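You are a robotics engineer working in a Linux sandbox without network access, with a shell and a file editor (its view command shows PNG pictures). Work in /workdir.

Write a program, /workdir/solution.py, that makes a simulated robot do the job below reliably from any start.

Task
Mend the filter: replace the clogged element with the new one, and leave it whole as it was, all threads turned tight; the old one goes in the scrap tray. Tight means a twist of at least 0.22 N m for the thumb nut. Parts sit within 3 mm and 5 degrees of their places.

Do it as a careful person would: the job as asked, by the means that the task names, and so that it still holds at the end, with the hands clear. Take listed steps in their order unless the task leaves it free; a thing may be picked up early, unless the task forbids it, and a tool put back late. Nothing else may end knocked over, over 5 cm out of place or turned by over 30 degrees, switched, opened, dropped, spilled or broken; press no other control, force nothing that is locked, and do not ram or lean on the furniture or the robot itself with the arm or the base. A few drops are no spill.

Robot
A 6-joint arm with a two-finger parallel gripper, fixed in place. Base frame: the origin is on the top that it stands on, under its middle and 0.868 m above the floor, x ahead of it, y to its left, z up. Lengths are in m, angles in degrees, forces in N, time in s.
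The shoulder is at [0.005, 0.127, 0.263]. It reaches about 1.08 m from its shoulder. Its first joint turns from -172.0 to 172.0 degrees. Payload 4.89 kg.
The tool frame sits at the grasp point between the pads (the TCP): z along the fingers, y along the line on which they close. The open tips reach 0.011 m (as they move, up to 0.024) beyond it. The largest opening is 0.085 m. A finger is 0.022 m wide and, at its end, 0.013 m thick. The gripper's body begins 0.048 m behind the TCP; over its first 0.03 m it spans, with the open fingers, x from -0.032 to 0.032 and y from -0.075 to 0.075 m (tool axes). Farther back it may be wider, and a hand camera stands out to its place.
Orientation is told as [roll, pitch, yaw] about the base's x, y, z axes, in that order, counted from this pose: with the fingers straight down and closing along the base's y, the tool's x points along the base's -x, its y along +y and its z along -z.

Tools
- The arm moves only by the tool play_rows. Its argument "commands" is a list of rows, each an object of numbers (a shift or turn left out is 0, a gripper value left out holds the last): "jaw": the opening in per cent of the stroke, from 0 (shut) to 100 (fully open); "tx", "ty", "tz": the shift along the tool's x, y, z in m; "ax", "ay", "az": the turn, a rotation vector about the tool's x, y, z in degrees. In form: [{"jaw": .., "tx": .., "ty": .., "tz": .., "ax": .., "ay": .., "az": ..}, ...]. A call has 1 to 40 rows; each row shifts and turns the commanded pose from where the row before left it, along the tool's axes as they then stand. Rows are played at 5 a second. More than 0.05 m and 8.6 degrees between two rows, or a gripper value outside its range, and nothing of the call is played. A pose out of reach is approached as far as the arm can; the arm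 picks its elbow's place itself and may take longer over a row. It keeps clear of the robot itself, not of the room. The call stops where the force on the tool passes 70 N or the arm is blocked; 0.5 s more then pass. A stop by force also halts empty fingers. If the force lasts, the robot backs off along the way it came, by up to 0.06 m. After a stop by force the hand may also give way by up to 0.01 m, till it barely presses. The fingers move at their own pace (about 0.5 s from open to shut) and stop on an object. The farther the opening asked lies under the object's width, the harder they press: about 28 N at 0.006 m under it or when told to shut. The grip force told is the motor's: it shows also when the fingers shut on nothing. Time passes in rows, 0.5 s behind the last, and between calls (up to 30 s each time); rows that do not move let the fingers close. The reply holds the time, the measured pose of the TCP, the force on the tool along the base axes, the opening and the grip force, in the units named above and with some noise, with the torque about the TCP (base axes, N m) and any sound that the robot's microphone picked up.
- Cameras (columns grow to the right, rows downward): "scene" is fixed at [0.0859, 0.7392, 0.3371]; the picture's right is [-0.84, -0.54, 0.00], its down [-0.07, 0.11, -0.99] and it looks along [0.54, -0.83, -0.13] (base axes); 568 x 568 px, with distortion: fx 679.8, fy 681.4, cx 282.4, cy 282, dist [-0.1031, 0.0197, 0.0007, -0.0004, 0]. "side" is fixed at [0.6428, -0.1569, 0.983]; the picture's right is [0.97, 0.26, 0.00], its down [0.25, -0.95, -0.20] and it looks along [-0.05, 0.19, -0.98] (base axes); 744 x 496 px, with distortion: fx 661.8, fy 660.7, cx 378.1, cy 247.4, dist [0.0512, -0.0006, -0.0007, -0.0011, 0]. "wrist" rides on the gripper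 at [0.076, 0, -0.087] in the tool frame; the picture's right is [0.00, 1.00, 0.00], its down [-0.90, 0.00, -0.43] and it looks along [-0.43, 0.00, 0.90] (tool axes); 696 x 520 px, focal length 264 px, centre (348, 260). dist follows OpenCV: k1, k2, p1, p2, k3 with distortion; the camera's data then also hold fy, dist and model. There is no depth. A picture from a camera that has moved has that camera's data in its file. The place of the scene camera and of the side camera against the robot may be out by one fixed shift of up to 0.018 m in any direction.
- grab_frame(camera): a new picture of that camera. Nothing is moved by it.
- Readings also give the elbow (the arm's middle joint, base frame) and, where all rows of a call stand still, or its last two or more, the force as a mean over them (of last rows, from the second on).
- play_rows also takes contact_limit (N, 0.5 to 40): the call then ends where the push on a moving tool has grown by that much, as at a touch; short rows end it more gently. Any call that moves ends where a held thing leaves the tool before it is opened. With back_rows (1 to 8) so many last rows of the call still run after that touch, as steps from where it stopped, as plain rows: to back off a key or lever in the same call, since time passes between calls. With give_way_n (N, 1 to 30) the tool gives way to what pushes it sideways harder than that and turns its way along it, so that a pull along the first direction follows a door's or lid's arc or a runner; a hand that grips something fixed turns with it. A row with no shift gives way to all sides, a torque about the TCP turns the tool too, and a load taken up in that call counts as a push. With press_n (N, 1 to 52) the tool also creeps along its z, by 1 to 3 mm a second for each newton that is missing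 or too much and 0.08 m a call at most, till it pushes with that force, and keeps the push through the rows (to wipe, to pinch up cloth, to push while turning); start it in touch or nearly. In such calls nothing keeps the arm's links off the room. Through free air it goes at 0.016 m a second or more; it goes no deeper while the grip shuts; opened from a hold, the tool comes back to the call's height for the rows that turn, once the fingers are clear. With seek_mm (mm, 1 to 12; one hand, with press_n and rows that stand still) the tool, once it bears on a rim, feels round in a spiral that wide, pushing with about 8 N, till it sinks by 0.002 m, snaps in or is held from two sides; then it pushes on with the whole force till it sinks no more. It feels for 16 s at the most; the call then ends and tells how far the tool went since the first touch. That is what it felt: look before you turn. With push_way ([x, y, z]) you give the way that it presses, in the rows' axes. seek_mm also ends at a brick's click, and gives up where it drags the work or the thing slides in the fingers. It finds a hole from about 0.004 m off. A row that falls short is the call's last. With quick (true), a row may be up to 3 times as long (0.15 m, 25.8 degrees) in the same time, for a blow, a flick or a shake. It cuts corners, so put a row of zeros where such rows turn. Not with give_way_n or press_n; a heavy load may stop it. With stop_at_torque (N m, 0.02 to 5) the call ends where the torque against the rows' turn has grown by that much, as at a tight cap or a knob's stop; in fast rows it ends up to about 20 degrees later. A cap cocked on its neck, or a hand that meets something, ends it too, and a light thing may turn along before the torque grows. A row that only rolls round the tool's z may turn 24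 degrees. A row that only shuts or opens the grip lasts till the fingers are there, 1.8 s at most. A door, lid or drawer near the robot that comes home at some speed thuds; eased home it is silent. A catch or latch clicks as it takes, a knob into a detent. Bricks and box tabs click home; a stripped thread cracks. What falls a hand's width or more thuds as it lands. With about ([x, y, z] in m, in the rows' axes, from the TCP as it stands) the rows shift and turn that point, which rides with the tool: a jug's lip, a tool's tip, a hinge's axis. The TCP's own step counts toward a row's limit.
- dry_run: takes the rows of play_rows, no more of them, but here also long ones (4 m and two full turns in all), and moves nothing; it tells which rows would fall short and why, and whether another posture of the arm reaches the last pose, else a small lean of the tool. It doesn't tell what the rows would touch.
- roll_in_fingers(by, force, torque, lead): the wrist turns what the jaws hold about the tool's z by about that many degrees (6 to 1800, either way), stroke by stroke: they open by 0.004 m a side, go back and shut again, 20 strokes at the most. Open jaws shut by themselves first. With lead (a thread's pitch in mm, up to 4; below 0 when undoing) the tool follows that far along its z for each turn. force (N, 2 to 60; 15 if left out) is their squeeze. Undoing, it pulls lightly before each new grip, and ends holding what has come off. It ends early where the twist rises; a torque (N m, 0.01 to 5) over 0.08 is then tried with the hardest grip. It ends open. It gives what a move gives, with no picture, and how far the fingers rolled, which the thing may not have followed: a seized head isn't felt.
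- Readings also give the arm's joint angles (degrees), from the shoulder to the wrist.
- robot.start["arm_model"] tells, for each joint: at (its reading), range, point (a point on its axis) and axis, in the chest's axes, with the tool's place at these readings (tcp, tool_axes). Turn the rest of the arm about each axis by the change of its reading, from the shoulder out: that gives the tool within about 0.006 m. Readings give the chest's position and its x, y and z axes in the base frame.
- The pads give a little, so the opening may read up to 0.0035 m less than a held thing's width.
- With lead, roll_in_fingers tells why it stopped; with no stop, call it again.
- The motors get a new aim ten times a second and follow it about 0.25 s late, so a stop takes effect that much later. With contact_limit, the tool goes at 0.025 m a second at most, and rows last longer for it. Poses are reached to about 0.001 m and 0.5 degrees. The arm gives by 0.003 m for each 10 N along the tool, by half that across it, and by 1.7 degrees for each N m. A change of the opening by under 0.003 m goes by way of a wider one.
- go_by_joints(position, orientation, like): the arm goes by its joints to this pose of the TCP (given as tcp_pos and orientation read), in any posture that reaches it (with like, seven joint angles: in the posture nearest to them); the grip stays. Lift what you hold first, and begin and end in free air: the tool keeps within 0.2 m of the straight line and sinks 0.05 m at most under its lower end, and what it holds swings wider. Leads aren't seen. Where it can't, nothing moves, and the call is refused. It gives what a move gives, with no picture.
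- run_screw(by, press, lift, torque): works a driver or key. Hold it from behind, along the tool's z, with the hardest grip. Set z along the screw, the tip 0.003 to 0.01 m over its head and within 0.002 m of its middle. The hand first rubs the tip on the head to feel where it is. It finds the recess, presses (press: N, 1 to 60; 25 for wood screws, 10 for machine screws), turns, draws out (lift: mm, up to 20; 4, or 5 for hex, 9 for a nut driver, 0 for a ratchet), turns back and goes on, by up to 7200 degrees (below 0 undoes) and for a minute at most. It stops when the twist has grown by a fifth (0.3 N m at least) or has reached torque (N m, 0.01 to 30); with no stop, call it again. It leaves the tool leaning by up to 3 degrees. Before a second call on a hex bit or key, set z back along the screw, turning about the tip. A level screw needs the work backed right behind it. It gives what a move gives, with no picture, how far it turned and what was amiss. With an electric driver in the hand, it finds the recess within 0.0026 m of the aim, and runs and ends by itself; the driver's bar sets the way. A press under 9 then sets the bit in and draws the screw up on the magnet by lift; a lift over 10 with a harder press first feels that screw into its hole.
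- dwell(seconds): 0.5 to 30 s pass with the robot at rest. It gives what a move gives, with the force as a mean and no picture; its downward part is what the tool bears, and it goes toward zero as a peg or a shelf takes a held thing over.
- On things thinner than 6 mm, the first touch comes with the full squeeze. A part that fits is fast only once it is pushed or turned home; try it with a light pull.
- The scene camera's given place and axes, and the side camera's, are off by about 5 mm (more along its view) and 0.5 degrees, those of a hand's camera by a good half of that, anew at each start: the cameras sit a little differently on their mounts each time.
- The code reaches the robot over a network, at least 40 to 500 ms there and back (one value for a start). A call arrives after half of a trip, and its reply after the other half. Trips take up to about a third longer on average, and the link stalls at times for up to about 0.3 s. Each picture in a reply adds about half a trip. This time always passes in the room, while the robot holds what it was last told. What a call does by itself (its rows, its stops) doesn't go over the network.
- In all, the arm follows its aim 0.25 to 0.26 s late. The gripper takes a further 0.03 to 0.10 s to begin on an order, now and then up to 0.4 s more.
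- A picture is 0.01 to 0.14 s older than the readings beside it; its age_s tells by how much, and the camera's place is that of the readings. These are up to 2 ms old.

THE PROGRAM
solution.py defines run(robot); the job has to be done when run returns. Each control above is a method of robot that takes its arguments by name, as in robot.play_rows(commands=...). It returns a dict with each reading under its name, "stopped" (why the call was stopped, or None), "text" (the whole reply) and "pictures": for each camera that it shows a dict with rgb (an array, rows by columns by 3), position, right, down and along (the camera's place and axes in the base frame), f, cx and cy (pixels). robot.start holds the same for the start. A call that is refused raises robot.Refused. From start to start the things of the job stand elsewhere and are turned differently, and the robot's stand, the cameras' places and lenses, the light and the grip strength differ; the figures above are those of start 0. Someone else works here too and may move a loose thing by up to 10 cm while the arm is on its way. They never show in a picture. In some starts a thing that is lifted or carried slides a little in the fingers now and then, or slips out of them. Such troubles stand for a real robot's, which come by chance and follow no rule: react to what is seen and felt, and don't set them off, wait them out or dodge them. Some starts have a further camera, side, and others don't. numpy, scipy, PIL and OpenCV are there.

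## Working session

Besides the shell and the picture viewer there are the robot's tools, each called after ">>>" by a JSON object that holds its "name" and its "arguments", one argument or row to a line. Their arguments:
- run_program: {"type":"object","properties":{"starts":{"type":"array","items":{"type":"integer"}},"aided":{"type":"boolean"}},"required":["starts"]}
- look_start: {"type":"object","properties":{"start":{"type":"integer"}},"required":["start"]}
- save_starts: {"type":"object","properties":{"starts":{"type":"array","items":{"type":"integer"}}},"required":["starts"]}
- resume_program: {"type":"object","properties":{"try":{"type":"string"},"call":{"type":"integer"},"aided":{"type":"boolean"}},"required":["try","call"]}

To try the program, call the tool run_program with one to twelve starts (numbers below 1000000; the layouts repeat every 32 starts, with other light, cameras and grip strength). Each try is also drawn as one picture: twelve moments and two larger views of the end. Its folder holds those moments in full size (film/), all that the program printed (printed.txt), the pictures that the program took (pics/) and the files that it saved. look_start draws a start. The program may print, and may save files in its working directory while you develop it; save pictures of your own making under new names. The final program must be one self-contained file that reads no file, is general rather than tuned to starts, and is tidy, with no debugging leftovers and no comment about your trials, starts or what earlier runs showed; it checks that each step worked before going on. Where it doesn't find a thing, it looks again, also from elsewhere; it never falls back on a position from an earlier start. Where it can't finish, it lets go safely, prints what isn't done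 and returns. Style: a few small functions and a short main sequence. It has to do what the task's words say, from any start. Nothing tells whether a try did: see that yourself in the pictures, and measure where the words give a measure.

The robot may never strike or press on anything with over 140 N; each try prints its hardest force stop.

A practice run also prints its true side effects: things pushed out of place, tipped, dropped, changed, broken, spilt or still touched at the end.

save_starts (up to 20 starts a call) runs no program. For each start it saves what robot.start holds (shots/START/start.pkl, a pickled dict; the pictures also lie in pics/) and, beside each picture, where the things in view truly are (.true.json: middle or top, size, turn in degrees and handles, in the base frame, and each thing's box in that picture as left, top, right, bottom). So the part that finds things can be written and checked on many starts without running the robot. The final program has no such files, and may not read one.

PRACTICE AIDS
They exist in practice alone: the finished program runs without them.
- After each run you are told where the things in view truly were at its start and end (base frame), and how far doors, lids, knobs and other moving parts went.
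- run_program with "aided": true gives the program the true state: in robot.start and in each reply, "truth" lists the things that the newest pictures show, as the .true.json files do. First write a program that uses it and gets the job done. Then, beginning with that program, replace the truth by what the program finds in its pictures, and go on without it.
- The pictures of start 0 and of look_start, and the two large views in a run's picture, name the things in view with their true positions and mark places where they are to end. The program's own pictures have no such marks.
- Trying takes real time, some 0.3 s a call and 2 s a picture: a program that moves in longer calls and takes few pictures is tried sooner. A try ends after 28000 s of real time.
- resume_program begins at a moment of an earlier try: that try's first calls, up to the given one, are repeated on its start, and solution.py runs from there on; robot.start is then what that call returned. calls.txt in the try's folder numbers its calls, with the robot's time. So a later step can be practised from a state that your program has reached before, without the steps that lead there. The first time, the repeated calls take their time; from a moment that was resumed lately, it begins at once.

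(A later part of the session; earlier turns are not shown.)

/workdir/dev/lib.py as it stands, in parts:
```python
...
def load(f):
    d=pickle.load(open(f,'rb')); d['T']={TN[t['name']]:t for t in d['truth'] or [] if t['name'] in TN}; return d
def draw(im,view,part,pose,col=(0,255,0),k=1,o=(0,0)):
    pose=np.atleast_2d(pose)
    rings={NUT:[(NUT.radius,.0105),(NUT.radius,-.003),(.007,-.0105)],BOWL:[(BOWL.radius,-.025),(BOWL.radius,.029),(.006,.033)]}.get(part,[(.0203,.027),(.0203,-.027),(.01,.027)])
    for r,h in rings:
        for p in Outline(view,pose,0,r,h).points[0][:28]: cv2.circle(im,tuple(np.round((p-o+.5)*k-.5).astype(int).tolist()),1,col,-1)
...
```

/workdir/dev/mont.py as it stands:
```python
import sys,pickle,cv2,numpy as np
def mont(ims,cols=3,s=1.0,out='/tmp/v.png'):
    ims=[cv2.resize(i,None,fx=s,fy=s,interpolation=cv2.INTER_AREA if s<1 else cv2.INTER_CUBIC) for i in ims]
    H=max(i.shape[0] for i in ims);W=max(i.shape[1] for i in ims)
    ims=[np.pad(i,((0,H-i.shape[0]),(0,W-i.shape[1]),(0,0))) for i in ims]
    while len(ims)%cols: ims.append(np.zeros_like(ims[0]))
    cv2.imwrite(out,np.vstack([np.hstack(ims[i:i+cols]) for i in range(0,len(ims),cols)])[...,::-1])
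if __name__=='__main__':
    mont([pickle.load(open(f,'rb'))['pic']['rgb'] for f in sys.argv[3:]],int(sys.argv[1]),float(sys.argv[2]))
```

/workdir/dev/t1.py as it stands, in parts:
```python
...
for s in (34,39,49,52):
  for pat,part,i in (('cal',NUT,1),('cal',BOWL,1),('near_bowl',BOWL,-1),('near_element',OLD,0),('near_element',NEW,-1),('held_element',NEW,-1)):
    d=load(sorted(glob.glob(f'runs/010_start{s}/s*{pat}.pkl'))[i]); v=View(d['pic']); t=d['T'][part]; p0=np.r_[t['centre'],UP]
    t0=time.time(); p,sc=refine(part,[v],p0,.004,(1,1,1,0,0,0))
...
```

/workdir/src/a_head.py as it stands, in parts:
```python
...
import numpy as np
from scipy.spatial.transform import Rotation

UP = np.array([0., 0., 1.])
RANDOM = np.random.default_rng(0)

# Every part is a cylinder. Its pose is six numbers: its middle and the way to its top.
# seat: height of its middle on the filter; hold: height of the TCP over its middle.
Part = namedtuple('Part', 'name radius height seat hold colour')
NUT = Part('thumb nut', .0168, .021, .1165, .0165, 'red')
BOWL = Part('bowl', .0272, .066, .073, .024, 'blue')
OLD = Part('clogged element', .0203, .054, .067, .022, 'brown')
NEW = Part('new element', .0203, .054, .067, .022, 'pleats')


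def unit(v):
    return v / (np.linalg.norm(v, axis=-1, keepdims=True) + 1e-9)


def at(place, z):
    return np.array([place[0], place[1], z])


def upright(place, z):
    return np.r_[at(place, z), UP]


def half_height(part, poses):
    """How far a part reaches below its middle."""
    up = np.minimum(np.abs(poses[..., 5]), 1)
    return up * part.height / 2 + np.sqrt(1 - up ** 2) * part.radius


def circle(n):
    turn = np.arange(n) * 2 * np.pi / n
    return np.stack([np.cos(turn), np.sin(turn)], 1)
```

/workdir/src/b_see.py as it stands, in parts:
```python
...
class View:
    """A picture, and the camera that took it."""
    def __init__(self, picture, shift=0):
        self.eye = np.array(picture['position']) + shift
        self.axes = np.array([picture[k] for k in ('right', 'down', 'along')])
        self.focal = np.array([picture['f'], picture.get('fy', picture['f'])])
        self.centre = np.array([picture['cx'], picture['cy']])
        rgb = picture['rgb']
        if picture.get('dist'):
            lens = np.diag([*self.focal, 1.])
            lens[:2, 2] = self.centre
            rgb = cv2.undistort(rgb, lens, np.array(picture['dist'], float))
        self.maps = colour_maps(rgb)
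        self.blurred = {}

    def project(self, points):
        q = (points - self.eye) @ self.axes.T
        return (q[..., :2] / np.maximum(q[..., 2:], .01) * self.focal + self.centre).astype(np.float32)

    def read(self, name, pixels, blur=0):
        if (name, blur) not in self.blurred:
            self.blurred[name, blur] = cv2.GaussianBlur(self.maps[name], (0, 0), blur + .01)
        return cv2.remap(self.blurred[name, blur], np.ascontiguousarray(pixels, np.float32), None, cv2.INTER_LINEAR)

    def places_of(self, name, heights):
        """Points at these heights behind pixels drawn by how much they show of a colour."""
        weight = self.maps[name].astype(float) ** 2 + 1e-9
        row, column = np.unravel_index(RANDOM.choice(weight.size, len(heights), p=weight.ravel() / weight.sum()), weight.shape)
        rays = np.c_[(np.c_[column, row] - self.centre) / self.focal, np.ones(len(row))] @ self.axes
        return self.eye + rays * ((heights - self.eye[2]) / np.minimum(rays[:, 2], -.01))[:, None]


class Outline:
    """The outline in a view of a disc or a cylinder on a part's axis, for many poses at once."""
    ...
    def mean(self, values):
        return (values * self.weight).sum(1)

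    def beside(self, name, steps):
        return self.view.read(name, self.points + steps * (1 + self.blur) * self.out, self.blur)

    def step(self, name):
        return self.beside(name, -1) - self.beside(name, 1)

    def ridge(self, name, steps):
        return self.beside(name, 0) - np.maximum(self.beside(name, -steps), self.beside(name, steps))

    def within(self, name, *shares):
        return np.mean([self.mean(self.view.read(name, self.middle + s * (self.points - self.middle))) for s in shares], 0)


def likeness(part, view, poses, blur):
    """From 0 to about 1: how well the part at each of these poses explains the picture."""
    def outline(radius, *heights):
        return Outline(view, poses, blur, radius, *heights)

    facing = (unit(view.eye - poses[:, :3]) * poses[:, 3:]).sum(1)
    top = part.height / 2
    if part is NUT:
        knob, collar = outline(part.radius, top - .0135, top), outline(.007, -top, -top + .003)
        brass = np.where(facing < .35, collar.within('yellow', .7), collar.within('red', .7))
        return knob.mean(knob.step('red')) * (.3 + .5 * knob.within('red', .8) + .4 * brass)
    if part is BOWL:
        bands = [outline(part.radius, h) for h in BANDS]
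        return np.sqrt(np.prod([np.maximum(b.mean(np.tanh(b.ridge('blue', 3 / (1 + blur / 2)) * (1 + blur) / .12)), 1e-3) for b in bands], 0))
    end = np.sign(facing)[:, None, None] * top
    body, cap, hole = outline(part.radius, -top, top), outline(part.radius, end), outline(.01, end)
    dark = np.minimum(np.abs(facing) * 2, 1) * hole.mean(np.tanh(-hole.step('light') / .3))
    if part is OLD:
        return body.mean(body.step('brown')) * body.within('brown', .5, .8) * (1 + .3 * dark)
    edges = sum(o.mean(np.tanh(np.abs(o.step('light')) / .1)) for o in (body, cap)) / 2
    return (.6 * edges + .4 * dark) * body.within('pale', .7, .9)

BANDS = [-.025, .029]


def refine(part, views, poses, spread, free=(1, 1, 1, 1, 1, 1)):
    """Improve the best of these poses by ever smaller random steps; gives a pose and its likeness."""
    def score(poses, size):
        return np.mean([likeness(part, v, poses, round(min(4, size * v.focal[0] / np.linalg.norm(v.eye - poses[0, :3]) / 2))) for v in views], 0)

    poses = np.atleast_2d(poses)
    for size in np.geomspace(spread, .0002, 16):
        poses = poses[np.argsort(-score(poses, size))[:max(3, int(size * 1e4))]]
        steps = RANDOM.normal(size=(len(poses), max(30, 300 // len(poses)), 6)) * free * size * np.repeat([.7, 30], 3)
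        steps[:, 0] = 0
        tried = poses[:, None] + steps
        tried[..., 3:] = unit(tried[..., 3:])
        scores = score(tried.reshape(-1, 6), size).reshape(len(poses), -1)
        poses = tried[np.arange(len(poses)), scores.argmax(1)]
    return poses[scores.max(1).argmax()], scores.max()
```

View /tmp/v.png

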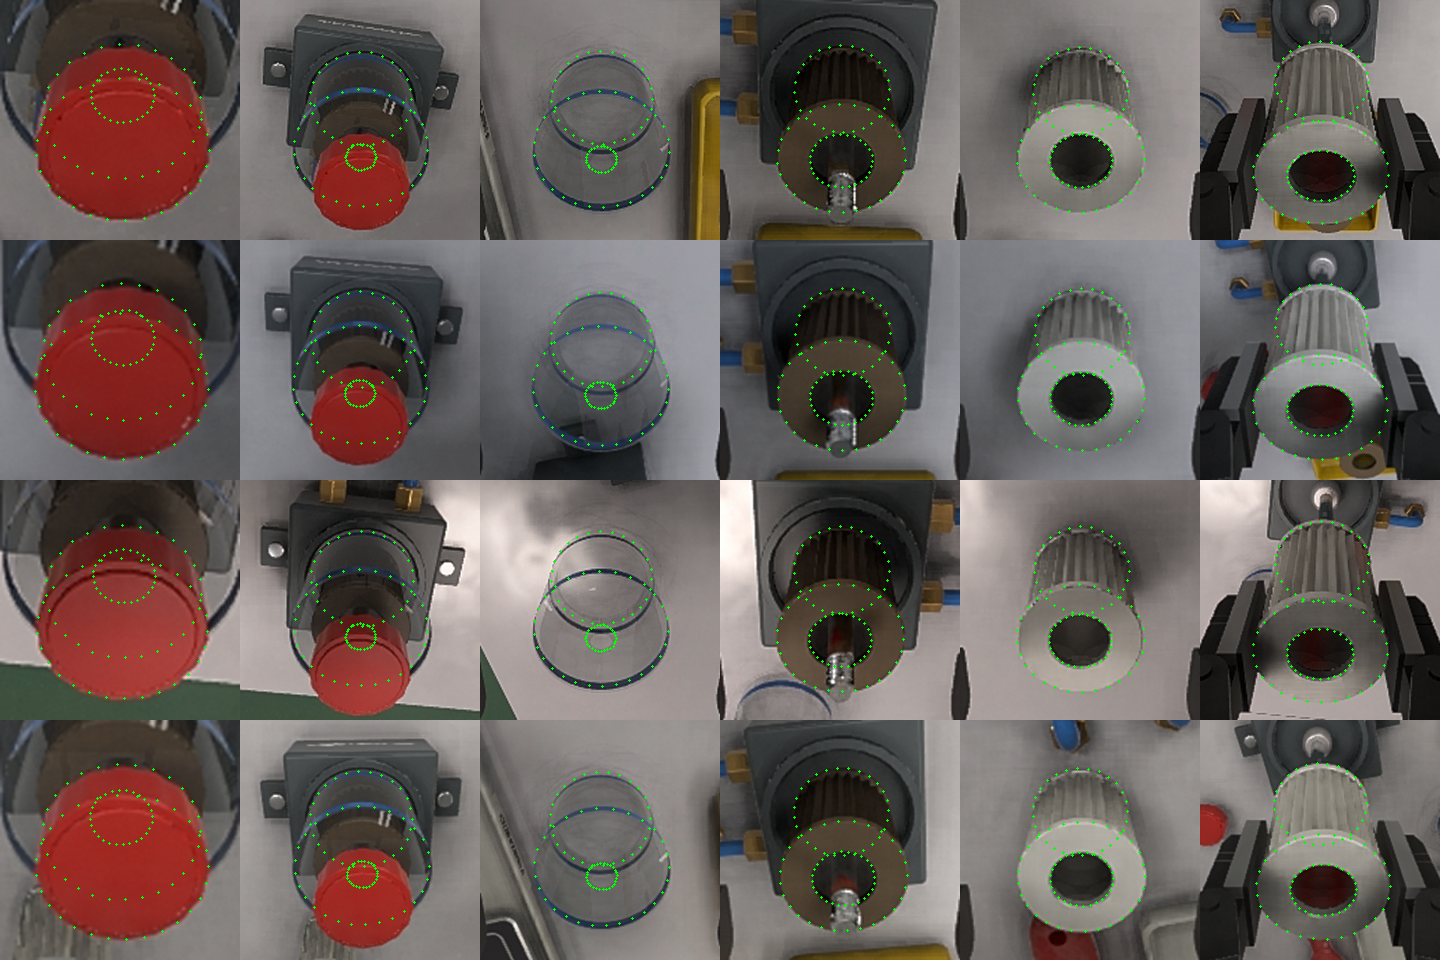

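```bash
cd /workdir; cat > dev/t2.py <<'E'
exec(open('/workdir/dev/lib.py').read())
out={}
for r in sorted(glob.glob('runs/010_*')+glob.glob('runs/008_*')):
    fs=sorted(glob.glob(r+'/s*cal.pkl'))+glob.glob(r+'/s*over.pkl')
    if len(fs)<4: continue
    A=[];B=[];A2=[];B2=[]
    for f in fs:
        d=load(f); v=View(d['pic']); p0=np.r_[d['T'][NUT]['centre'][:2],.1165,UP]
        p,sc=refine(NUT,[v],p0,.004,(1,1,0,0,0,0))
        ray=unit(p[:3]-v.eye); P=np.eye(3)-np.outer(ray,ray)
        A.append(P@np.c_[np.eye(3)[:,:2],-v.axes.T]); B.append(P@(p-p0)[:3])
    res=[]
    for sel in (range(5),range(4),(1,2,3),(1,3,4)):
        a=np.vstack([A[i] for i in sel]+[np.eye(5)[2:]*.1]); b=np.hstack([B[i] for i in sel]+[np.zeros(3)])
        x=np.linalg.lstsq(a,b,rcond=None)[0]; res.append(x)
        if len(res)==1: rr=np.abs(a@x-b)[:-3].max()
    out[r]=res[0][2:]
    print(r[5:],np.round(res[0]*1000,1),'res',round(rr*1000,1),'|',[np.round(x[:2]*1000,1).tolist() for x in res[1:]],round(sc,2))
pickle.dump(out,open('dev/cal.pkl','wb'))
E
python dev/t2.py
```

```text
008_start1 [ 0.1  0.3 -0.   1.9 -6.1] res 0.8 | [[0.2, 0.4], [0.3, 0.5], [0.2, 0.3]] 0.68
008_start14 [ 0.2  0.9 -1.9 -2.   1.6] res 1.0 | [[0.2, 1.1], [0.2, 1.4], [0.5, 1.1]] 0.59
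008_start5 [ 0.3  0.1 -0.7  0.7  1.7] res 1.1 | [[0.4, 0.1], [0.6, 0.1], [0.5, -0.1]] 0.58
008_start6 [ 0.4 -0.4 -3.3  3.1 -1.9] res 1.0 | [[0.1, -0.4], [0.2, -0.4], [0.4, -0.2]] 0.66
008_start9 [ -0.1   0.2   2.1   2.2 -14.2] res 0.9 | [[-0.1, 0.2], [-0.2, 0.3], [-0.1, 0.3]] 0.49
010_start34 [-0.2 -0.7  1.  -4.1 -1.7] res 0.7 | [[-0.2, -0.8], [-0.2, -1.0], [-0.1, -0.6]] 0.66
010_start35 [-0.9  0.5 -1.  -5.6 -1.2] res 0.3 | [[-0.8, 0.4], [-0.8, 0.3], [-0.7, 0.5]] 0.56
010_start39 [0.1 0.1 1.4 2.7 2.5] res 1.1 | [[0.2, 0.1], [0.4, 0.1], [0.3, -0.1]] 0.63
010_start43 [ 0.4  0.3 -3.1  0.2 -0.3] res 0.4 | [[0.4, 0.3], [0.5, 0.4], [0.5, 0.5]] 0.55
010_start45 [-0.4  0.2 -1.3  3.4 -8.1] res 1.6 | [[-0.4, 0.2], [-0.4, -0.3], [-0.1, 0.1]] 0.59
010_start48 [-0.4  0.5 -3.3 -0.7 -3.1] res 0.6 | [[-0.5, 0.5], [-0.4, 0.4], [-0.3, 0.6]] 0.5
010_start49 [ 0.1 -0.4  1.1 -1.8 -0.4] res 1.0 | [[0.1, -0.4], [0.2, -0.2], [0.5, -0.6]] 0.53
010_start50 [-0.9 -0.2  1.6  2.2 -4.8] res 1.4 | [[-0.8, -0.1], [-0.8, -0.3], [-0.6, -0.4]] 0.54
010_start52 [-0.7 -0.3 -2.4  3.4 -1.1] res 0.2 | [[-0.7, -0.3], [-0.7, -0.3], [-0.7, -0.3]] 0.66
010_start54 [-0.6 -0.4  1.3 -2.8  0.7] res 0.8 | [[-0.5, -0.4], [-0.5, -0.6], [-0.5, -0.9]] 0.43
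010_start62 [ 0.7 -0.5 -0.1  0.4 -3.9] res 1.0 | [[0.5, -0.5], [0.1, -0.5], [0.6, -0.2]] 0.62
```

```bash
cd /workdir; cat > dev/t2.py <<'E'
exec(open('/workdir/dev/lib.py').read())
NUT=NUT._replace(radius=float(sys.argv[1]))
out={};X=[]
for r in sorted(glob.glob('runs/010_*')+glob.glob('runs/008_*')):
    fs=sorted(glob.glob(r+'/s*cal.pkl'))
    if len(fs)<4: continue
    A=[];B=[];S=[]
    for f in fs:
        d=load(f); v=View(d['pic']); p0=np.r_[[t for t in d['truth'] if t['name']=='thumb nut'][0]['centre'][:2],.1165,UP]
        p,sc=refine(NUT,[v],p0,.004,(1,1,1,0,0,0)); S.append(sc)
        A.append(np.c_[np.eye(3)[:,:2],-v.axes.T]); B.append((p-p0)[:3])
    res=[]
    for sel in (range(4),(1,2,3)):
        a=np.vstack([A[i] for i in sel]); b=np.hstack([B[i] for i in sel])
        x=np.linalg.lstsq(a,b,rcond=None)[0]; res.append(x)
        if len(res)==1: rr=(a@x-b).reshape(-1,3)
    out[r]=res[1][2:]; X.append(np.r_[res[1],rr[0,2]])
    if len(sys.argv)>2: print(r[5:],np.round(res[0]*1000,1),'res',np.round(np.abs(rr).max(1)*1000,1),'|',np.round(res[1]*1000,1),np.round(S,2))
print(np.round(np.mean(X,0)*1000,2),np.round(np.std(X,0)*1000,2))
pickle.dump(out,open('dev/cal.pkl','wb'))
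E
python dev/t2.py .0168; python dev/t2.py .0171 v
```

```text
[-0.04  0.04 -0.53  0.59  0.78 -1.06] [0.38 0.5  1.76 2.34 2.94 0.62]
008_start1 [ 0.2  0.4 -0.1  1.9 -3.6] res [0.4 0.5 0.3 0.5] | [ 0.3  0.4 -0.2  1.9 -3.7] [0.66 0.71 0.72 0.59]
008_start14 [-0.3  0.6 -1.6 -1.5  4.4] res [0.7 0.7 1.2 0.7] | [-0.4  0.6 -1.7 -1.3  4.3] [0.68 0.69 0.73 0.66]
008_start5 [ 0.4  0.5 -0.6  0.9  0.9] res [1.1 0.7 0.9 0.8] | [ 0.7  0.4 -0.7  0.6  1.1] [0.59 0.65 0.64 0.51]
008_start6 [-0.2 -0.6 -3.2  2.9 -2.1] res [0.6 0.6 0.8 1. ] | [-0.2 -0.5 -3.2  2.9 -2.3] [0.68 0.71 0.7  0.58]
008_start9 [-0.8  0.6  2.2  1.5 -8.1] res [1.7 0.6 1.5 0.3] | [-0.5  0.7  2.1  1.4 -8.7] [0.52 0.58 0.62 0.71]
010_start34 [-0.2 -0.3  1.3 -3.7 -0.8] res [0.1 1.1 0.4 0.9] | [-0.2 -0.4  1.4 -3.7 -0.8] [0.72 0.77 0.76 0.66]
010_start35 [ 0.1  0.4 -1.2 -4.1  2. ] res [0.3 1.4 1.9 0.4] | [ 0.2  0.4 -1.1 -4.1  1.9] [0.65 0.65 0.72 0.63]
010_start39 [-0.   0.7  1.4  2.6  1.1] res [1.8 1.2 0.3 1.2] | [0.4 0.3 1.3 2.3 0.5] [0.68 0.72 0.74 0.66]
010_start43 [ 0.3  0.5 -3.1 -0.1 -3.1] res [0.6 0.6 0.4 0.6] | [ 0.4  0.6 -3.3 -0.3 -3.1] [0.63 0.56 0.68 0.71]
010_start45 [-0.2 -0.1 -1.4  3.4 -5.3] res [1.8 0.3 1.2 0.3] | [ 0.  -0.5 -1.   3.4 -5.7] [0.59 0.57 0.69 0.74]
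010_start48 [-0.7  0.3 -3.3 -0.5 -1.1] res [1.5 0.9 0.6 0.5] | [-0.4  0.3 -3.3 -0.6 -1.7] [0.58 0.53 0.61 0.67]
010_start49 [ 0.  -0.5  1.1 -1.9 -2.1] res [1.  0.7 0.9 0.7] | [ 0.3 -0.4  0.9 -2.1 -2. ] [0.61 0.64 0.69 0.76]
010_start50 [-1.  -0.6  1.2  2.5 -1.4] res [1.  1.  0.5 1.1] | [-0.8 -0.8  1.5  2.3 -1.5] [0.62 0.57 0.68 0.72]
010_start52 [-0.3 -0.  -2.2  3.5  0.5] res [0.8 1.  0.8 1.1] | [-0.2 -0.  -2.3  3.6  0.2] [0.66 0.71 0.71 0.61]
010_start54 [-0.5 -0.4  1.1 -2.1  1.7] res [0.7 0.7 0.3 0.6] | [-0.3 -0.5  1.3 -2.2  1.7] [0.53 0.59 0.63 0.69]
010_start62 [ 0.3 -0.7 -0.2  0.7 -1.3] res [1.4 1.  0.4 1.1] | [-0.  -0.6 -0.5  0.6 -1.4] [0.62 0.64 0.67 0.54]
[-0.05  0.01 -0.55  0.29 -1.33 -0.41] [0.38 0.5  1.78 2.37 3.02 0.7 ]
```

```bash
cd /workdir; sed -i 's/Part(.thumb nut., .0168/Part('"'"'thumb nut'"'"', .017/' src/a_head.py; python dev/t2.py .017; cat >> dev/lib.py <<'E'
CAL=pickle.load(open('dev/cal.pkl','rb'))
def cview(f):
    d=load(f); p=d['pic']; r=os.path.dirname(f); ax=np.array([p[k] for k in ('right','down','along')])
    return d,View(p,ax.T@CAL[r] if r in CAL and 'scene' not in f else 0)
E
cat > dev/t3.py <<'E'
exec(open('/workdir/dev/lib.py').read())
ims=[];acc=[]
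for s in (34,39,49,52):
  for pat,i in (('near_bowl',-1),('held_bowl',-1),('hover_bowl',-1)):
    d,v=cview(sorted(glob.glob(f'runs/010_start{s}/s*{pat}.pkl'))[i]); c=np.array(d['T'][BOWL]['centre'])
    w=circle(240); h=np.linspace(.05,-.05,201)
    P=c+np.concatenate([np.tile(.027*w,(201,1,1)),np.tile(h[:,None,None],(1,240,1))],2)
    u=v.project(P); im=cv2.remap(d['pic']['rgb'],u,None,cv2.INTER_LINEAR); b=v.read('blue',u)
    bb=np.repeat(np.clip(b*1000,0,255).astype(np.uint8)[...,None],3,2)
    for k in (34,166): im[k,::4]=bb[k,::4]=(255,0,0)
    ims+= [im,bb]
mont(ims,6)
E
python dev/t3.py
```

```text
[-0.04  0.03 -0.53  0.39 -0.65 -0.72] [0.38 0.5  1.78 2.36 3.02 0.69]
```

View /tmp/v.png

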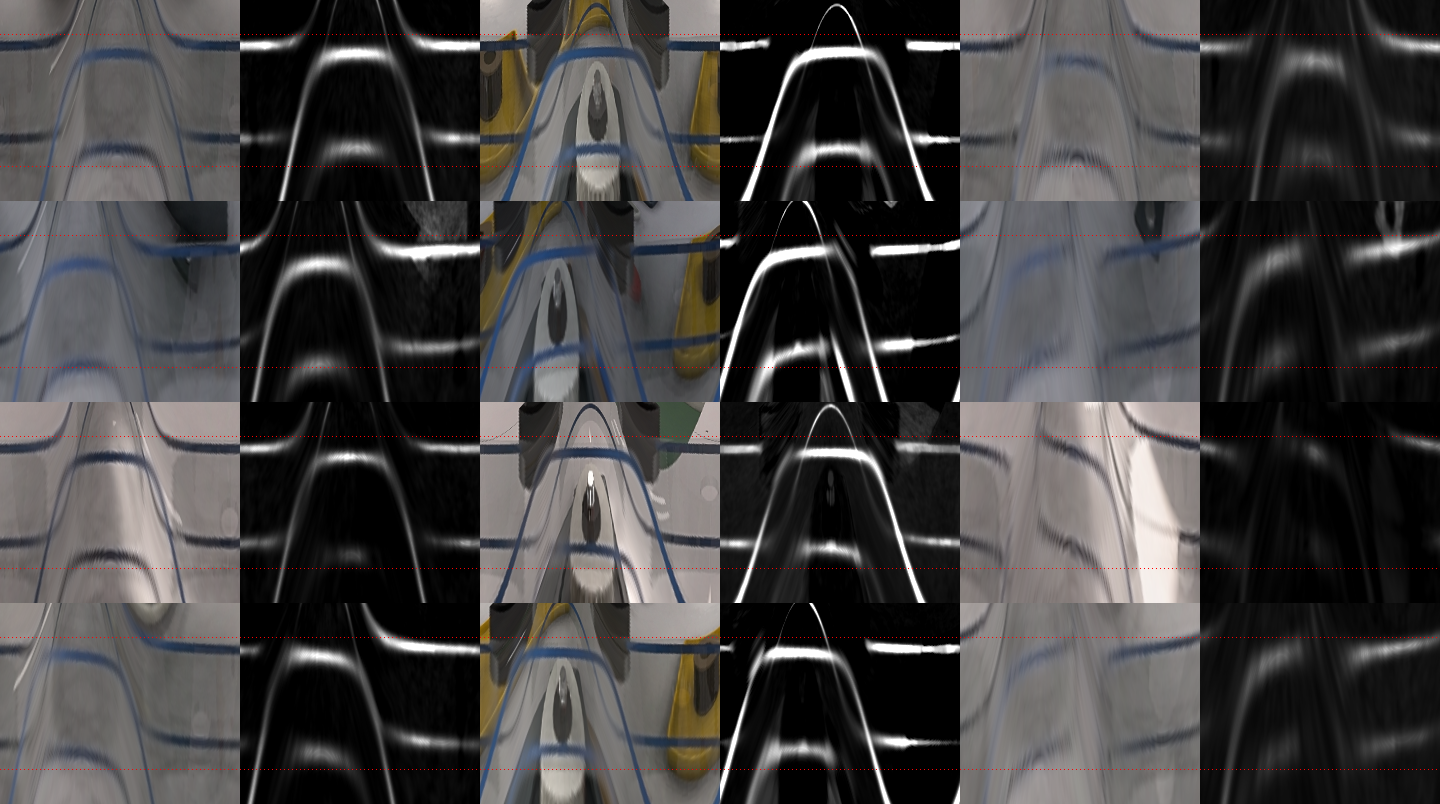

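```bash
cd /workdir; cat > dev/t3.py <<'E'
exec(open('/workdir/dev/lib.py').read())
R=[]
for r in CAL:
  for f in sorted(glob.glob(r+'/s*near_bowl.pkl'))[1:]+sorted(glob.glob(r+'/s*held_bowl.pkl')):
    d,v=cview(f); 
    if BOWL not in d['T'] or d['T'][BOWL]['tilt']>1: continue
    c=np.r_[d['T'][BOWL]['centre'],UP]
    def sc(x):
        p=np.tile(c,(len(x),1)); p[:,:2]+=x[:,:2]; s=0
        for k in (3,4):
            b=Outline(v,p,0,x[:,2,None,None],x[:,k,None,None])
            s=s+b.mean(np.tanh((b.beside('blue',0)-(b.beside('blue',3)+b.beside('blue',-3))/2)/.1)+np.tanh(((b.beside('light',2.5)+b.beside('light',-2.5))/2-b.beside('light',0))/.3))
        return s
    x=np.array([0,0,.0275,.0255,-.022])
    for sg in np.geomspace(.0015,.0001,25):
        X=x+RANDOM.normal(size=(300,5))*sg*[1,1,.4,1,1]; X[0]=x; s=sc(X); x=X[s.argmax()]
    R.append(np.r_[x*1000,s.max(),'held' in f])
R=np.array(R)
for h in (0,1): print(np.round(np.median(R[R[:,-1]==h],0),2),np.round(R[R[:,-1]==h].std(0),2))
for part,pat in((NEW,'near_element'),(NEW,'held_element'),(OLD,'near_element'),(NUT,'near_nut'),(NUT,'held_nut')):
  R=[]
  for r in CAL:
    fs=sorted(glob.glob(r+f'/s*{pat}.pkl'))
    if len(fs)<(2 if part is NEW else 1): continue
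    d,v=cview(fs[0 if part is OLD else -1]); c=np.r_[d['T'][part]['centre'],UP]
    p,s=refine(part,[v],c,.004); R.append(np.r_[(p-c)[:3]*1000,np.degrees(np.arccos(p[5])),s])
  print(part.name,pat,np.round(np.median(R,0),2),np.round(np.std(R,0),2),np.round(np.array(R)[:,2],0))
E
python dev/t3.py
```

```text
[  0.16  -0.21  28.31  25.64 -21.67   2.35   0.  ] [0.95 1.24 0.39 1.59 1.99 0.36 0.  ]
[ 1.700e-01 -1.000e-02  2.817e+01  2.531e+01 -2.100e+01  2.250e+00
  1.000e+00] [0.95 0.85 0.44 1.09 1.61 0.17 0.  ]
new element near_element [ 1.3  -0.39 -0.51  3.52  0.85] [4.24 1.85 2.53 3.43 0.08] [ 1. -0. -5. -2. -5. -2.  1.  3. -2. -3.  3.  0. -1.  0.]
new element held_element [0.9  0.35 0.82 2.64 0.8 ] [2.97 1.44 2.19 3.25 0.09] [-0.  2.  5.  1. -1. -1.  3.  1. -4.  1.  1. -2.  1.]
clogged element near_element [ 0.49 -0.26 -0.26  0.69  0.82] [1.04 0.68 1.3  0.36 0.09] [-0.  1. -1.  2. -2.  1.  1.  3. -2. -1. -0. -1.  0. -0. -0.]
thumb nut near_nut [ 1.52  0.32 -1.94  5.17  0.66] [1.05 1.05 1.22 4.7  0.06] [-1. -6. -1. -3. -3. -1. -2. -3. -2. -2. -2. -2. -3.]
thumb nut held_nut [0.14 0.49 0.04 7.67 0.52] [1.28 1.4  1.43 7.71 0.07] [ 1.  2. -1.  0.  3.  1.  1. -2. -0. -2. -1.  0. -0.  0.  0.]
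```

```bash
cd /workdir; python - <<'E'
import re
s=open('src/a_head.py').read()
a=s.index('# Every part'); b=s.index('def unit')
s=s[:a]+'''# Every part is a cylinder. Its pose is six numbers: its middle and the way to its top.
# seat: the height of its middle on the filter; grip: how far over its middle the pads bear.
Part = namedtuple('Part', 'name radius height seat grip colour')
NUT = Part('thumb nut', .017, .021, .1165, .0035, 'red')
BOWL = Part('bowl', .027, .066, .073, .014, 'blue')
OLD = Part('clogged element', .0203, .054, .067, .012, 'brown')
NEW = Part('new element', .0203, .054, .067, .012, 'pleats')
FILTER = Part('filter', .027, .127, NUT.seat, 0, 'red')  # all of it, placed by its nut
STUD_TOP, NUT_LOOSE, BASE_TOP, BASE_RADIUS = .117, .124, .045, .052
TRAY_SIZE, TRAY_FLOOR, TRAY_RIM = np.array([.13, .1]), .004, .022
PITCH, TWIST = 1.25, .33  # the nut's thread in mm; the twist to give it in N m


class Trouble(Exception):
    """A step didn't work."""


'''+s[b:]
open('src/a_head.py','w').write(s)
s=open('src/b_see.py').read()
a=s.index('def likeness')
s=s[:a]+'''def likeness(part, view, poses, blur):
    """From 0 to about 1: how well the part at each of these poses explains the picture."""
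    def outline(radius, *heights):
        return Outline(view, poses, blur, radius, *heights)

    facing = (unit(view.eye - poses[:, :3]) * poses[:, 3:]).sum(1)
    top = part.height / 2
    if part is FILTER:
        below = poses - np.r_[UP, 0, 0, 0] * (NUT.seat - BOWL.seat)
        return likeness(NUT, view, poses, blur) * np.sqrt(likeness(BOWL, view, below, blur))
    if part is NUT:
        knob, collar = outline(part.radius, top - .0135, top), outline(.007, -top, -top + .003)
        brass = np.where(facing < .35, collar.within('yellow', .7), collar.within('red', .7))
        return knob.mean(knob.step('red')) * (.3 + .5 * knob.within('red', .8) + .4 * brass)
    if part is BOWL:
        bands = [outline(.0282, height) for height in (-.0213, .0254)]
        blue = [band.mean(np.tanh(band.ridge('blue') / .04)) for band in bands]
        dark = sum(band.mean(np.tanh(-band.ridge('light') / .2)) for band in bands)
        return np.sqrt(np.prod(np.maximum(blue, 1e-3), 0)) * (.7 + .3 * dark)
    end = np.sign(facing)[:, None, None] * top
    body, cap, hole = outline(part.radius, -top, top), outline(part.radius, end), outline(.01, end)
    end_on = np.minimum(np.abs(facing) * 1.5, 1)
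    bore = end_on * hole.mean(np.tanh(-hole.step('light') / .6))
    if part is OLD:
        return body.mean(body.step('brown')) * body.within('brown', .5, .8) * (1 + .3 * bore)
    edges = sum(o.mean(np.tanh(np.abs(o.step('light')) / .1)) for o in (body, cap)) / 2
    return edges * body.within('pale', .7, .9) * (.3 + bore + 1.5 * (1 - end_on) * body.within('pleats', .3, .6))


def refine(part, views, poses, spread, ways=ANY_WAY):
    """Improve the best of these poses by ever smaller random steps; gives a pose and its likeness."""
    def score(poses, size):
        blurs = [round(min(3, size * v.focal[0] / np.linalg.norm(v.eye - poses[0, :3]) / 2)) for v in views]
        return np.mean([likeness(part, v, poses, blur) for v, blur in zip(views, blurs)], 0)

    poses = np.atleast_2d(poses)
    for size in np.geomspace(spread, .0002, 16):
        poses = poses[np.argsort(-score(poses, size))[:max(3, int(size * 2e4))]]
        steps = RANDOM.normal(size=(len(poses), max(20, 300 // len(poses)), len(ways))) @ ways * size
        steps[:, 0] = 0
        tried = poses[:, None] + steps * np.repeat([.7, 30], 3)
        tried[..., 3:] = unit(tried[..., 3:])
        scores = score(tried.reshape(-1, 6), size).reshape(len(poses), -1)
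        poses = tried[np.arange(len(poses)), scores.argmax(1)]
    return poses[scores.max(1).argmax()], scores.max()


def spot_filter(view, count=8000):
    """The likeliest pose of the whole filter in one picture, and its likeness."""
    places = view.places_of(FILTER.colour, np.full(count, FILTER.seat))
    places = places[np.linalg.norm(places, axis=1) < 1.1]
    return refine(FILTER, [view], np.c_[places, np.tile(UP, (len(places), 1))], .004, SIDEWAYS)


def spot(part, views, guess, count=12000):
    """The likeliest pose of a part in these views, standing, lying or leaning, and its likeness."""
    seeds = [guess]
    for view in views:
        axes = np.c_[RANDOM.normal(size=(count, 2)), RANDOM.choice([0, 0, 0, 0, 1e3, -1e3], count)]
        poses = np.c_[np.zeros((count, 3)), unit(axes)]
        raised = RANDOM.choice([0, 0, 0, .02, .05, part.seat], count) * RANDOM.random(count)
        poses[:, :3] = view.places_of(part.colour, half_height(part, poses) + raised)
        poses[:, :2] += RANDOM.normal(size=(count, 2)) * part.radius * .7
        seeds.append(poses[np.linalg.norm(poses[:, :2] - guess[:2], axis=1) < .4])
    return settle(part, views, *refine(part, views, np.vstack(seeds), .006))


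def settle(part, views, pose, score):
    """Prefer a pose in which the part rests plainly, if that explains the views about as well."""
    level = unit(at(pose[3:], 0) + 1e-6)
    rests = [(np.r_[at(pose, part.height / 2), way * UP], SIDEWAYS) for way in (1, -1)]
    rests += [(np.r_[at(pose, part.radius), way * level], ANY_WAY[[0, 1, 3, 4]]) for way in (1, -1)]
    if pose[2] > part.height / 2 + .02:
        rests = [(upright(pose, pose[2]), ANY_WAY[:3])]
    rest = max((refine(part, views, guess, .003, ways) for guess, ways in rests), key=lambda fit: fit[1])
    pose, score = rest if rest[1] > .88 * score else (pose, score)
    return (np.r_[pose[:3], pose[3:] * np.copysign(1, pose[5])] if part in (OLD, NEW) else pose), score

'''
s=s.replace('''    def ridge(self, name, steps):
        return self.beside(name, 0) - np.maximum(self.beside(name, -steps), self.beside(name, steps))
''','''    def ridge(self, name):
        wide = 3 / (1 + self.blur / 4)
        return (self.beside(name, 0) - (self.beside(name, -wide) + self.beside(name, wide)) / 2) * (1 + self.blur / 2)
''').replace("self.eye = np.array(picture['position']) + shift\n        self.axes = np.array([picture[k] for k in ('right', 'down', 'along')])","self.axes = np.array([picture[k] for k in ('right', 'down', 'along')])\n        self.eye = picture['position'] + np.dot(shift, self.axes)").replace("shift=0","shift=(0, 0, 0)")
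open('src/b_see.py','w').write(s)
s=open('src/a_head.py').read().replace("RANDOM =","ANY_WAY, SIDEWAYS = np.eye(6), np.eye(6)[:2]\nRANDOM =")
open('src/a_head.py','w').write(s)
s=open('dev/lib.py').read().replace("ax.T@CAL[r] if r in CAL and 'scene' not in f else 0","CAL[r] if r in CAL and 'scene' not in f else (0,0,0)").replace("(BOWL.radius,-.025),(BOWL.radius,.029)","(.0282,-.0213),(.0282,.0254)")
open('dev/lib.py','w').write(s)
E
cat > dev/t4.py <<'E'
exec(open('/workdir/dev/lib.py').read())
for i in range(32):
    s=pickle.load(open(f'shots/{i}/start.pkl','rb')); T={}
    for c in s['pictures']:
        for t in json.load(open(f'shots/{i}/pics/000_{c}.true.json'))['things']: T[t['name']]=t
    c=np.array(T['filter bowl']['centre']); o=[]
    for n,p in s['pictures'].items():
        P,sc=spot_filter(View(p)); o.append(f'{n} {np.linalg.norm(P[:2]-c[:2])*1000:4.0f} {sc:.2f}')
    print(i,' | '.join(o))
E
time python dev/t4.py
```

```text
Traceback (most recent call last):
  File "/workdir/dev/t4.py", line 8, in <module>
    P,sc=spot_filter(View(p)); o.append(f'{n} {np.linalg.norm(P[:2]-c[:2])*1000:4.0f} {sc:.2f}')
                     ~~~~^^^
  File "src/b_see.py", line 31, in __init__
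    if picture.get('dist'):
       ~~~~~~~~~~~^^^^^^^^
ValueError: The truth value of an array with more than one element is ambiguous. Use a.any() or a.all()

real	0m2.858s
user	0m0.706s
sys	0m0.181s
```

```bash
cd /workdir; sed -i "s/if picture.get('dist'):/if picture.get('dist') is not None:/" src/b_see.py; time python dev/t4.py
```

```text
0 scene   20 0.31 | wrist    3 0.45 | side   12 0.27
1 scene   26 0.35 | wrist  937 0.00 | side    5 0.15
2 scene   11 0.48 | wrist    5 0.35 | side    6 0.20
3 scene    9 0.43 | wrist    2 0.23 | side    7 0.25
4 scene   21 0.33 | wrist    1 0.33 | side    6 0.20
5 scene   24 0.42 | wrist    0 0.23 | side    9 0.31
6 scene   28 0.32 | wrist  438 0.02 | side    8 0.37
7 scene    6 0.29 | wrist    3 0.43 | side    2 0.31
8 scene   60 0.19 | wrist    3 0.19 | side    6 0.43
9 scene   15 0.32 | wrist    6 0.35 | side    5 0.17
10 scene   11 0.42 | wrist  443 0.02 | side   10 0.22
11 scene   26 0.42 | wrist    2 0.14 | side    3 0.15
12 scene   17 0.30 | wrist   10 0.40 | side   11 0.30
13 scene   14 0.44 | wrist  468 0.01 | side    6 0.18
14 scene   23 0.38 | wrist    6 0.41 | side    5 0.35
15 scene   21 0.37 | wrist   91 0.02 | side    6 0.38
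16 scene   60 0.23 | wrist    4 0.14 | side    6 0.37
17 scene    8 0.44 | wrist   93 0.03 | side    3 0.24
18 scene   23 0.39 | wrist    9 0.32 | side    8 0.40
19 scene   15 0.39 | wrist    2 0.43 | side    3 0.26
20 scene   22 0.39 | wrist    4 0.35 | side    6 0.31
21 scene   41 0.08 | wrist    4 0.34 | side    9 0.36
22 scene   12 0.35 | wrist  558 0.03 | side    8 0.22
23 scene   32 0.45 | wrist  579 0.02 | side    8 0.31
24 scene   32 0.39 | wrist    4 0.35 | side    6 0.29
25 scene   13 0.30 | wrist    5 0.34 | side    9 0.18
26 scene   12 0.46 | wrist    3 0.43 | side    2 0.37
27 scene   22 0.37 | wrist    7 0.41 | side    7 0.30
28 scene   26 0.38 | wrist    4 0.50 | side    5 0.29
29 scene   25 0.49 | wrist    2 0.30 | side    5 0.30
30 scene    4 0.31 | wrist    4 0.37 | side   11 0.27
31 scene   24 0.34 | wrist  578 0.03 | side    6 0.31
real	3m12.872s
user	2m13.123s
sys	0m58.258s
```

```bash
cd /workdir; cat > src/c_bench.py <<'E'

class Bench:
    """The bench around the filter as seen from above, in cells of 2 mm."""

    def __init__(self, origin, views):
        steps = np.arange(-200, 200) * .002
        self.cells = at(origin, 0) + np.stack([*np.meshgrid(steps, steps, indexing='ij'), np.zeros((400, 400))], 2)
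        self.bare = np.any([self.bare_in(view) for view in views], 0)
        self.clearance = ndimage.distance_transform_edt(~~self.bare) * .002

    def bare_in(self, view):
        """The widest stretch of pale, even surface."""
        pixels = view.project(self.cells)
        light = cv2.medianBlur(view.read('light', pixels), 3)
        edges = np.abs(light - cv2.GaussianBlur(light, (0, 0), 1.5)) > .035
        even = ndimage.binary_opening((view.read('pale', pixels) > .5) & ~edges, iterations=2)
        patches, _ = ndimage.label(even)
        return patches == np.argmax(np.bincount(patches.ravel(), np.ravel(even)))

    def room(self, points):
        """How far these points are from anything that lay on the bench, or from its edge."""
        index = np.clip(((points - self.cells[0, 0]) / .002).round().astype(int), 0, 399)
        return self.clearance[index[..., 0], index[..., 1]]

    def tray_in(self, view):
        """The corners of the yellow tray, or None."""
        cells = self.cells + TRAY_RIM * UP
        patches, count = ndimage.label(ndimage.binary_closing(view.read('tray', view.project(cells)) > .5))
        for patch in np.argsort(-np.bincount(patches.ravel())[1:])[:3]:
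            box = cv2.minAreaRect(cells[patches == patch + 1][:, :2].astype(np.float32))
            if np.abs(np.sort(box[1])[::-1] - TRAY_SIZE).max() < .015:
                return cv2.boxPoints(box)

E
python - <<'E'
s=open('/workdir/src/a_head.py').read().replace("from scipy.spatial","from scipy import ndimage\nfrom scipy.spatial")
open('/workdir/src/a_head.py','w').write(s)
s=open('/workdir/src/b_see.py').read().replace("                brown=","                tray=np.clip((g - b) / (g + b) / .1 - 3, 0, 1) * (r > g),\n                brown=")
open('/workdir/src/b_see.py','w').write(s)
E
cat > dev/t5.py <<'E'
exec(open('/workdir/dev/lib.py').read())
ims=[]
for r in list(CAL)[1::2]:
    fs=glob.glob(r+'/s*over.pkl')+sorted(glob.glob(r+'/s*cal.pkl'))
    V=[cview(f) for f in fs]; d=V[0][0]; c=d['T'][NUT]['centre']
    B=Bench(c,[v for _,v in V[:1]]); t=B.tray_in(V[0][1]); tt=[t for t in d['truth'] if t['name']=='scrap tray'][0]
    print(r,None if t is None else np.round((t.mean(0)-tt.get('centre',tt.get('top'))[:2])*1000,1))
    im=cv2.remap(d['pic']['rgb'],V[0][1].project(B.cells),None,cv2.INTER_LINEAR); im[B.bare]=im[B.bare]*[.6,1,.6]; ims.append(im)
mont(ims,4)
E
python dev/t5.py
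```

```text
runs/008_start14 [-3. -1.]
runs/008_start6 [ 2. -5.]
runs/010_start34 [-4. -0.]
runs/010_start39 [-5.5  3.5]
runs/010_start45 None
runs/010_start49 None
runs/010_start52 [-3.  3.]
runs/010_start62 [ 3. -4.]
```

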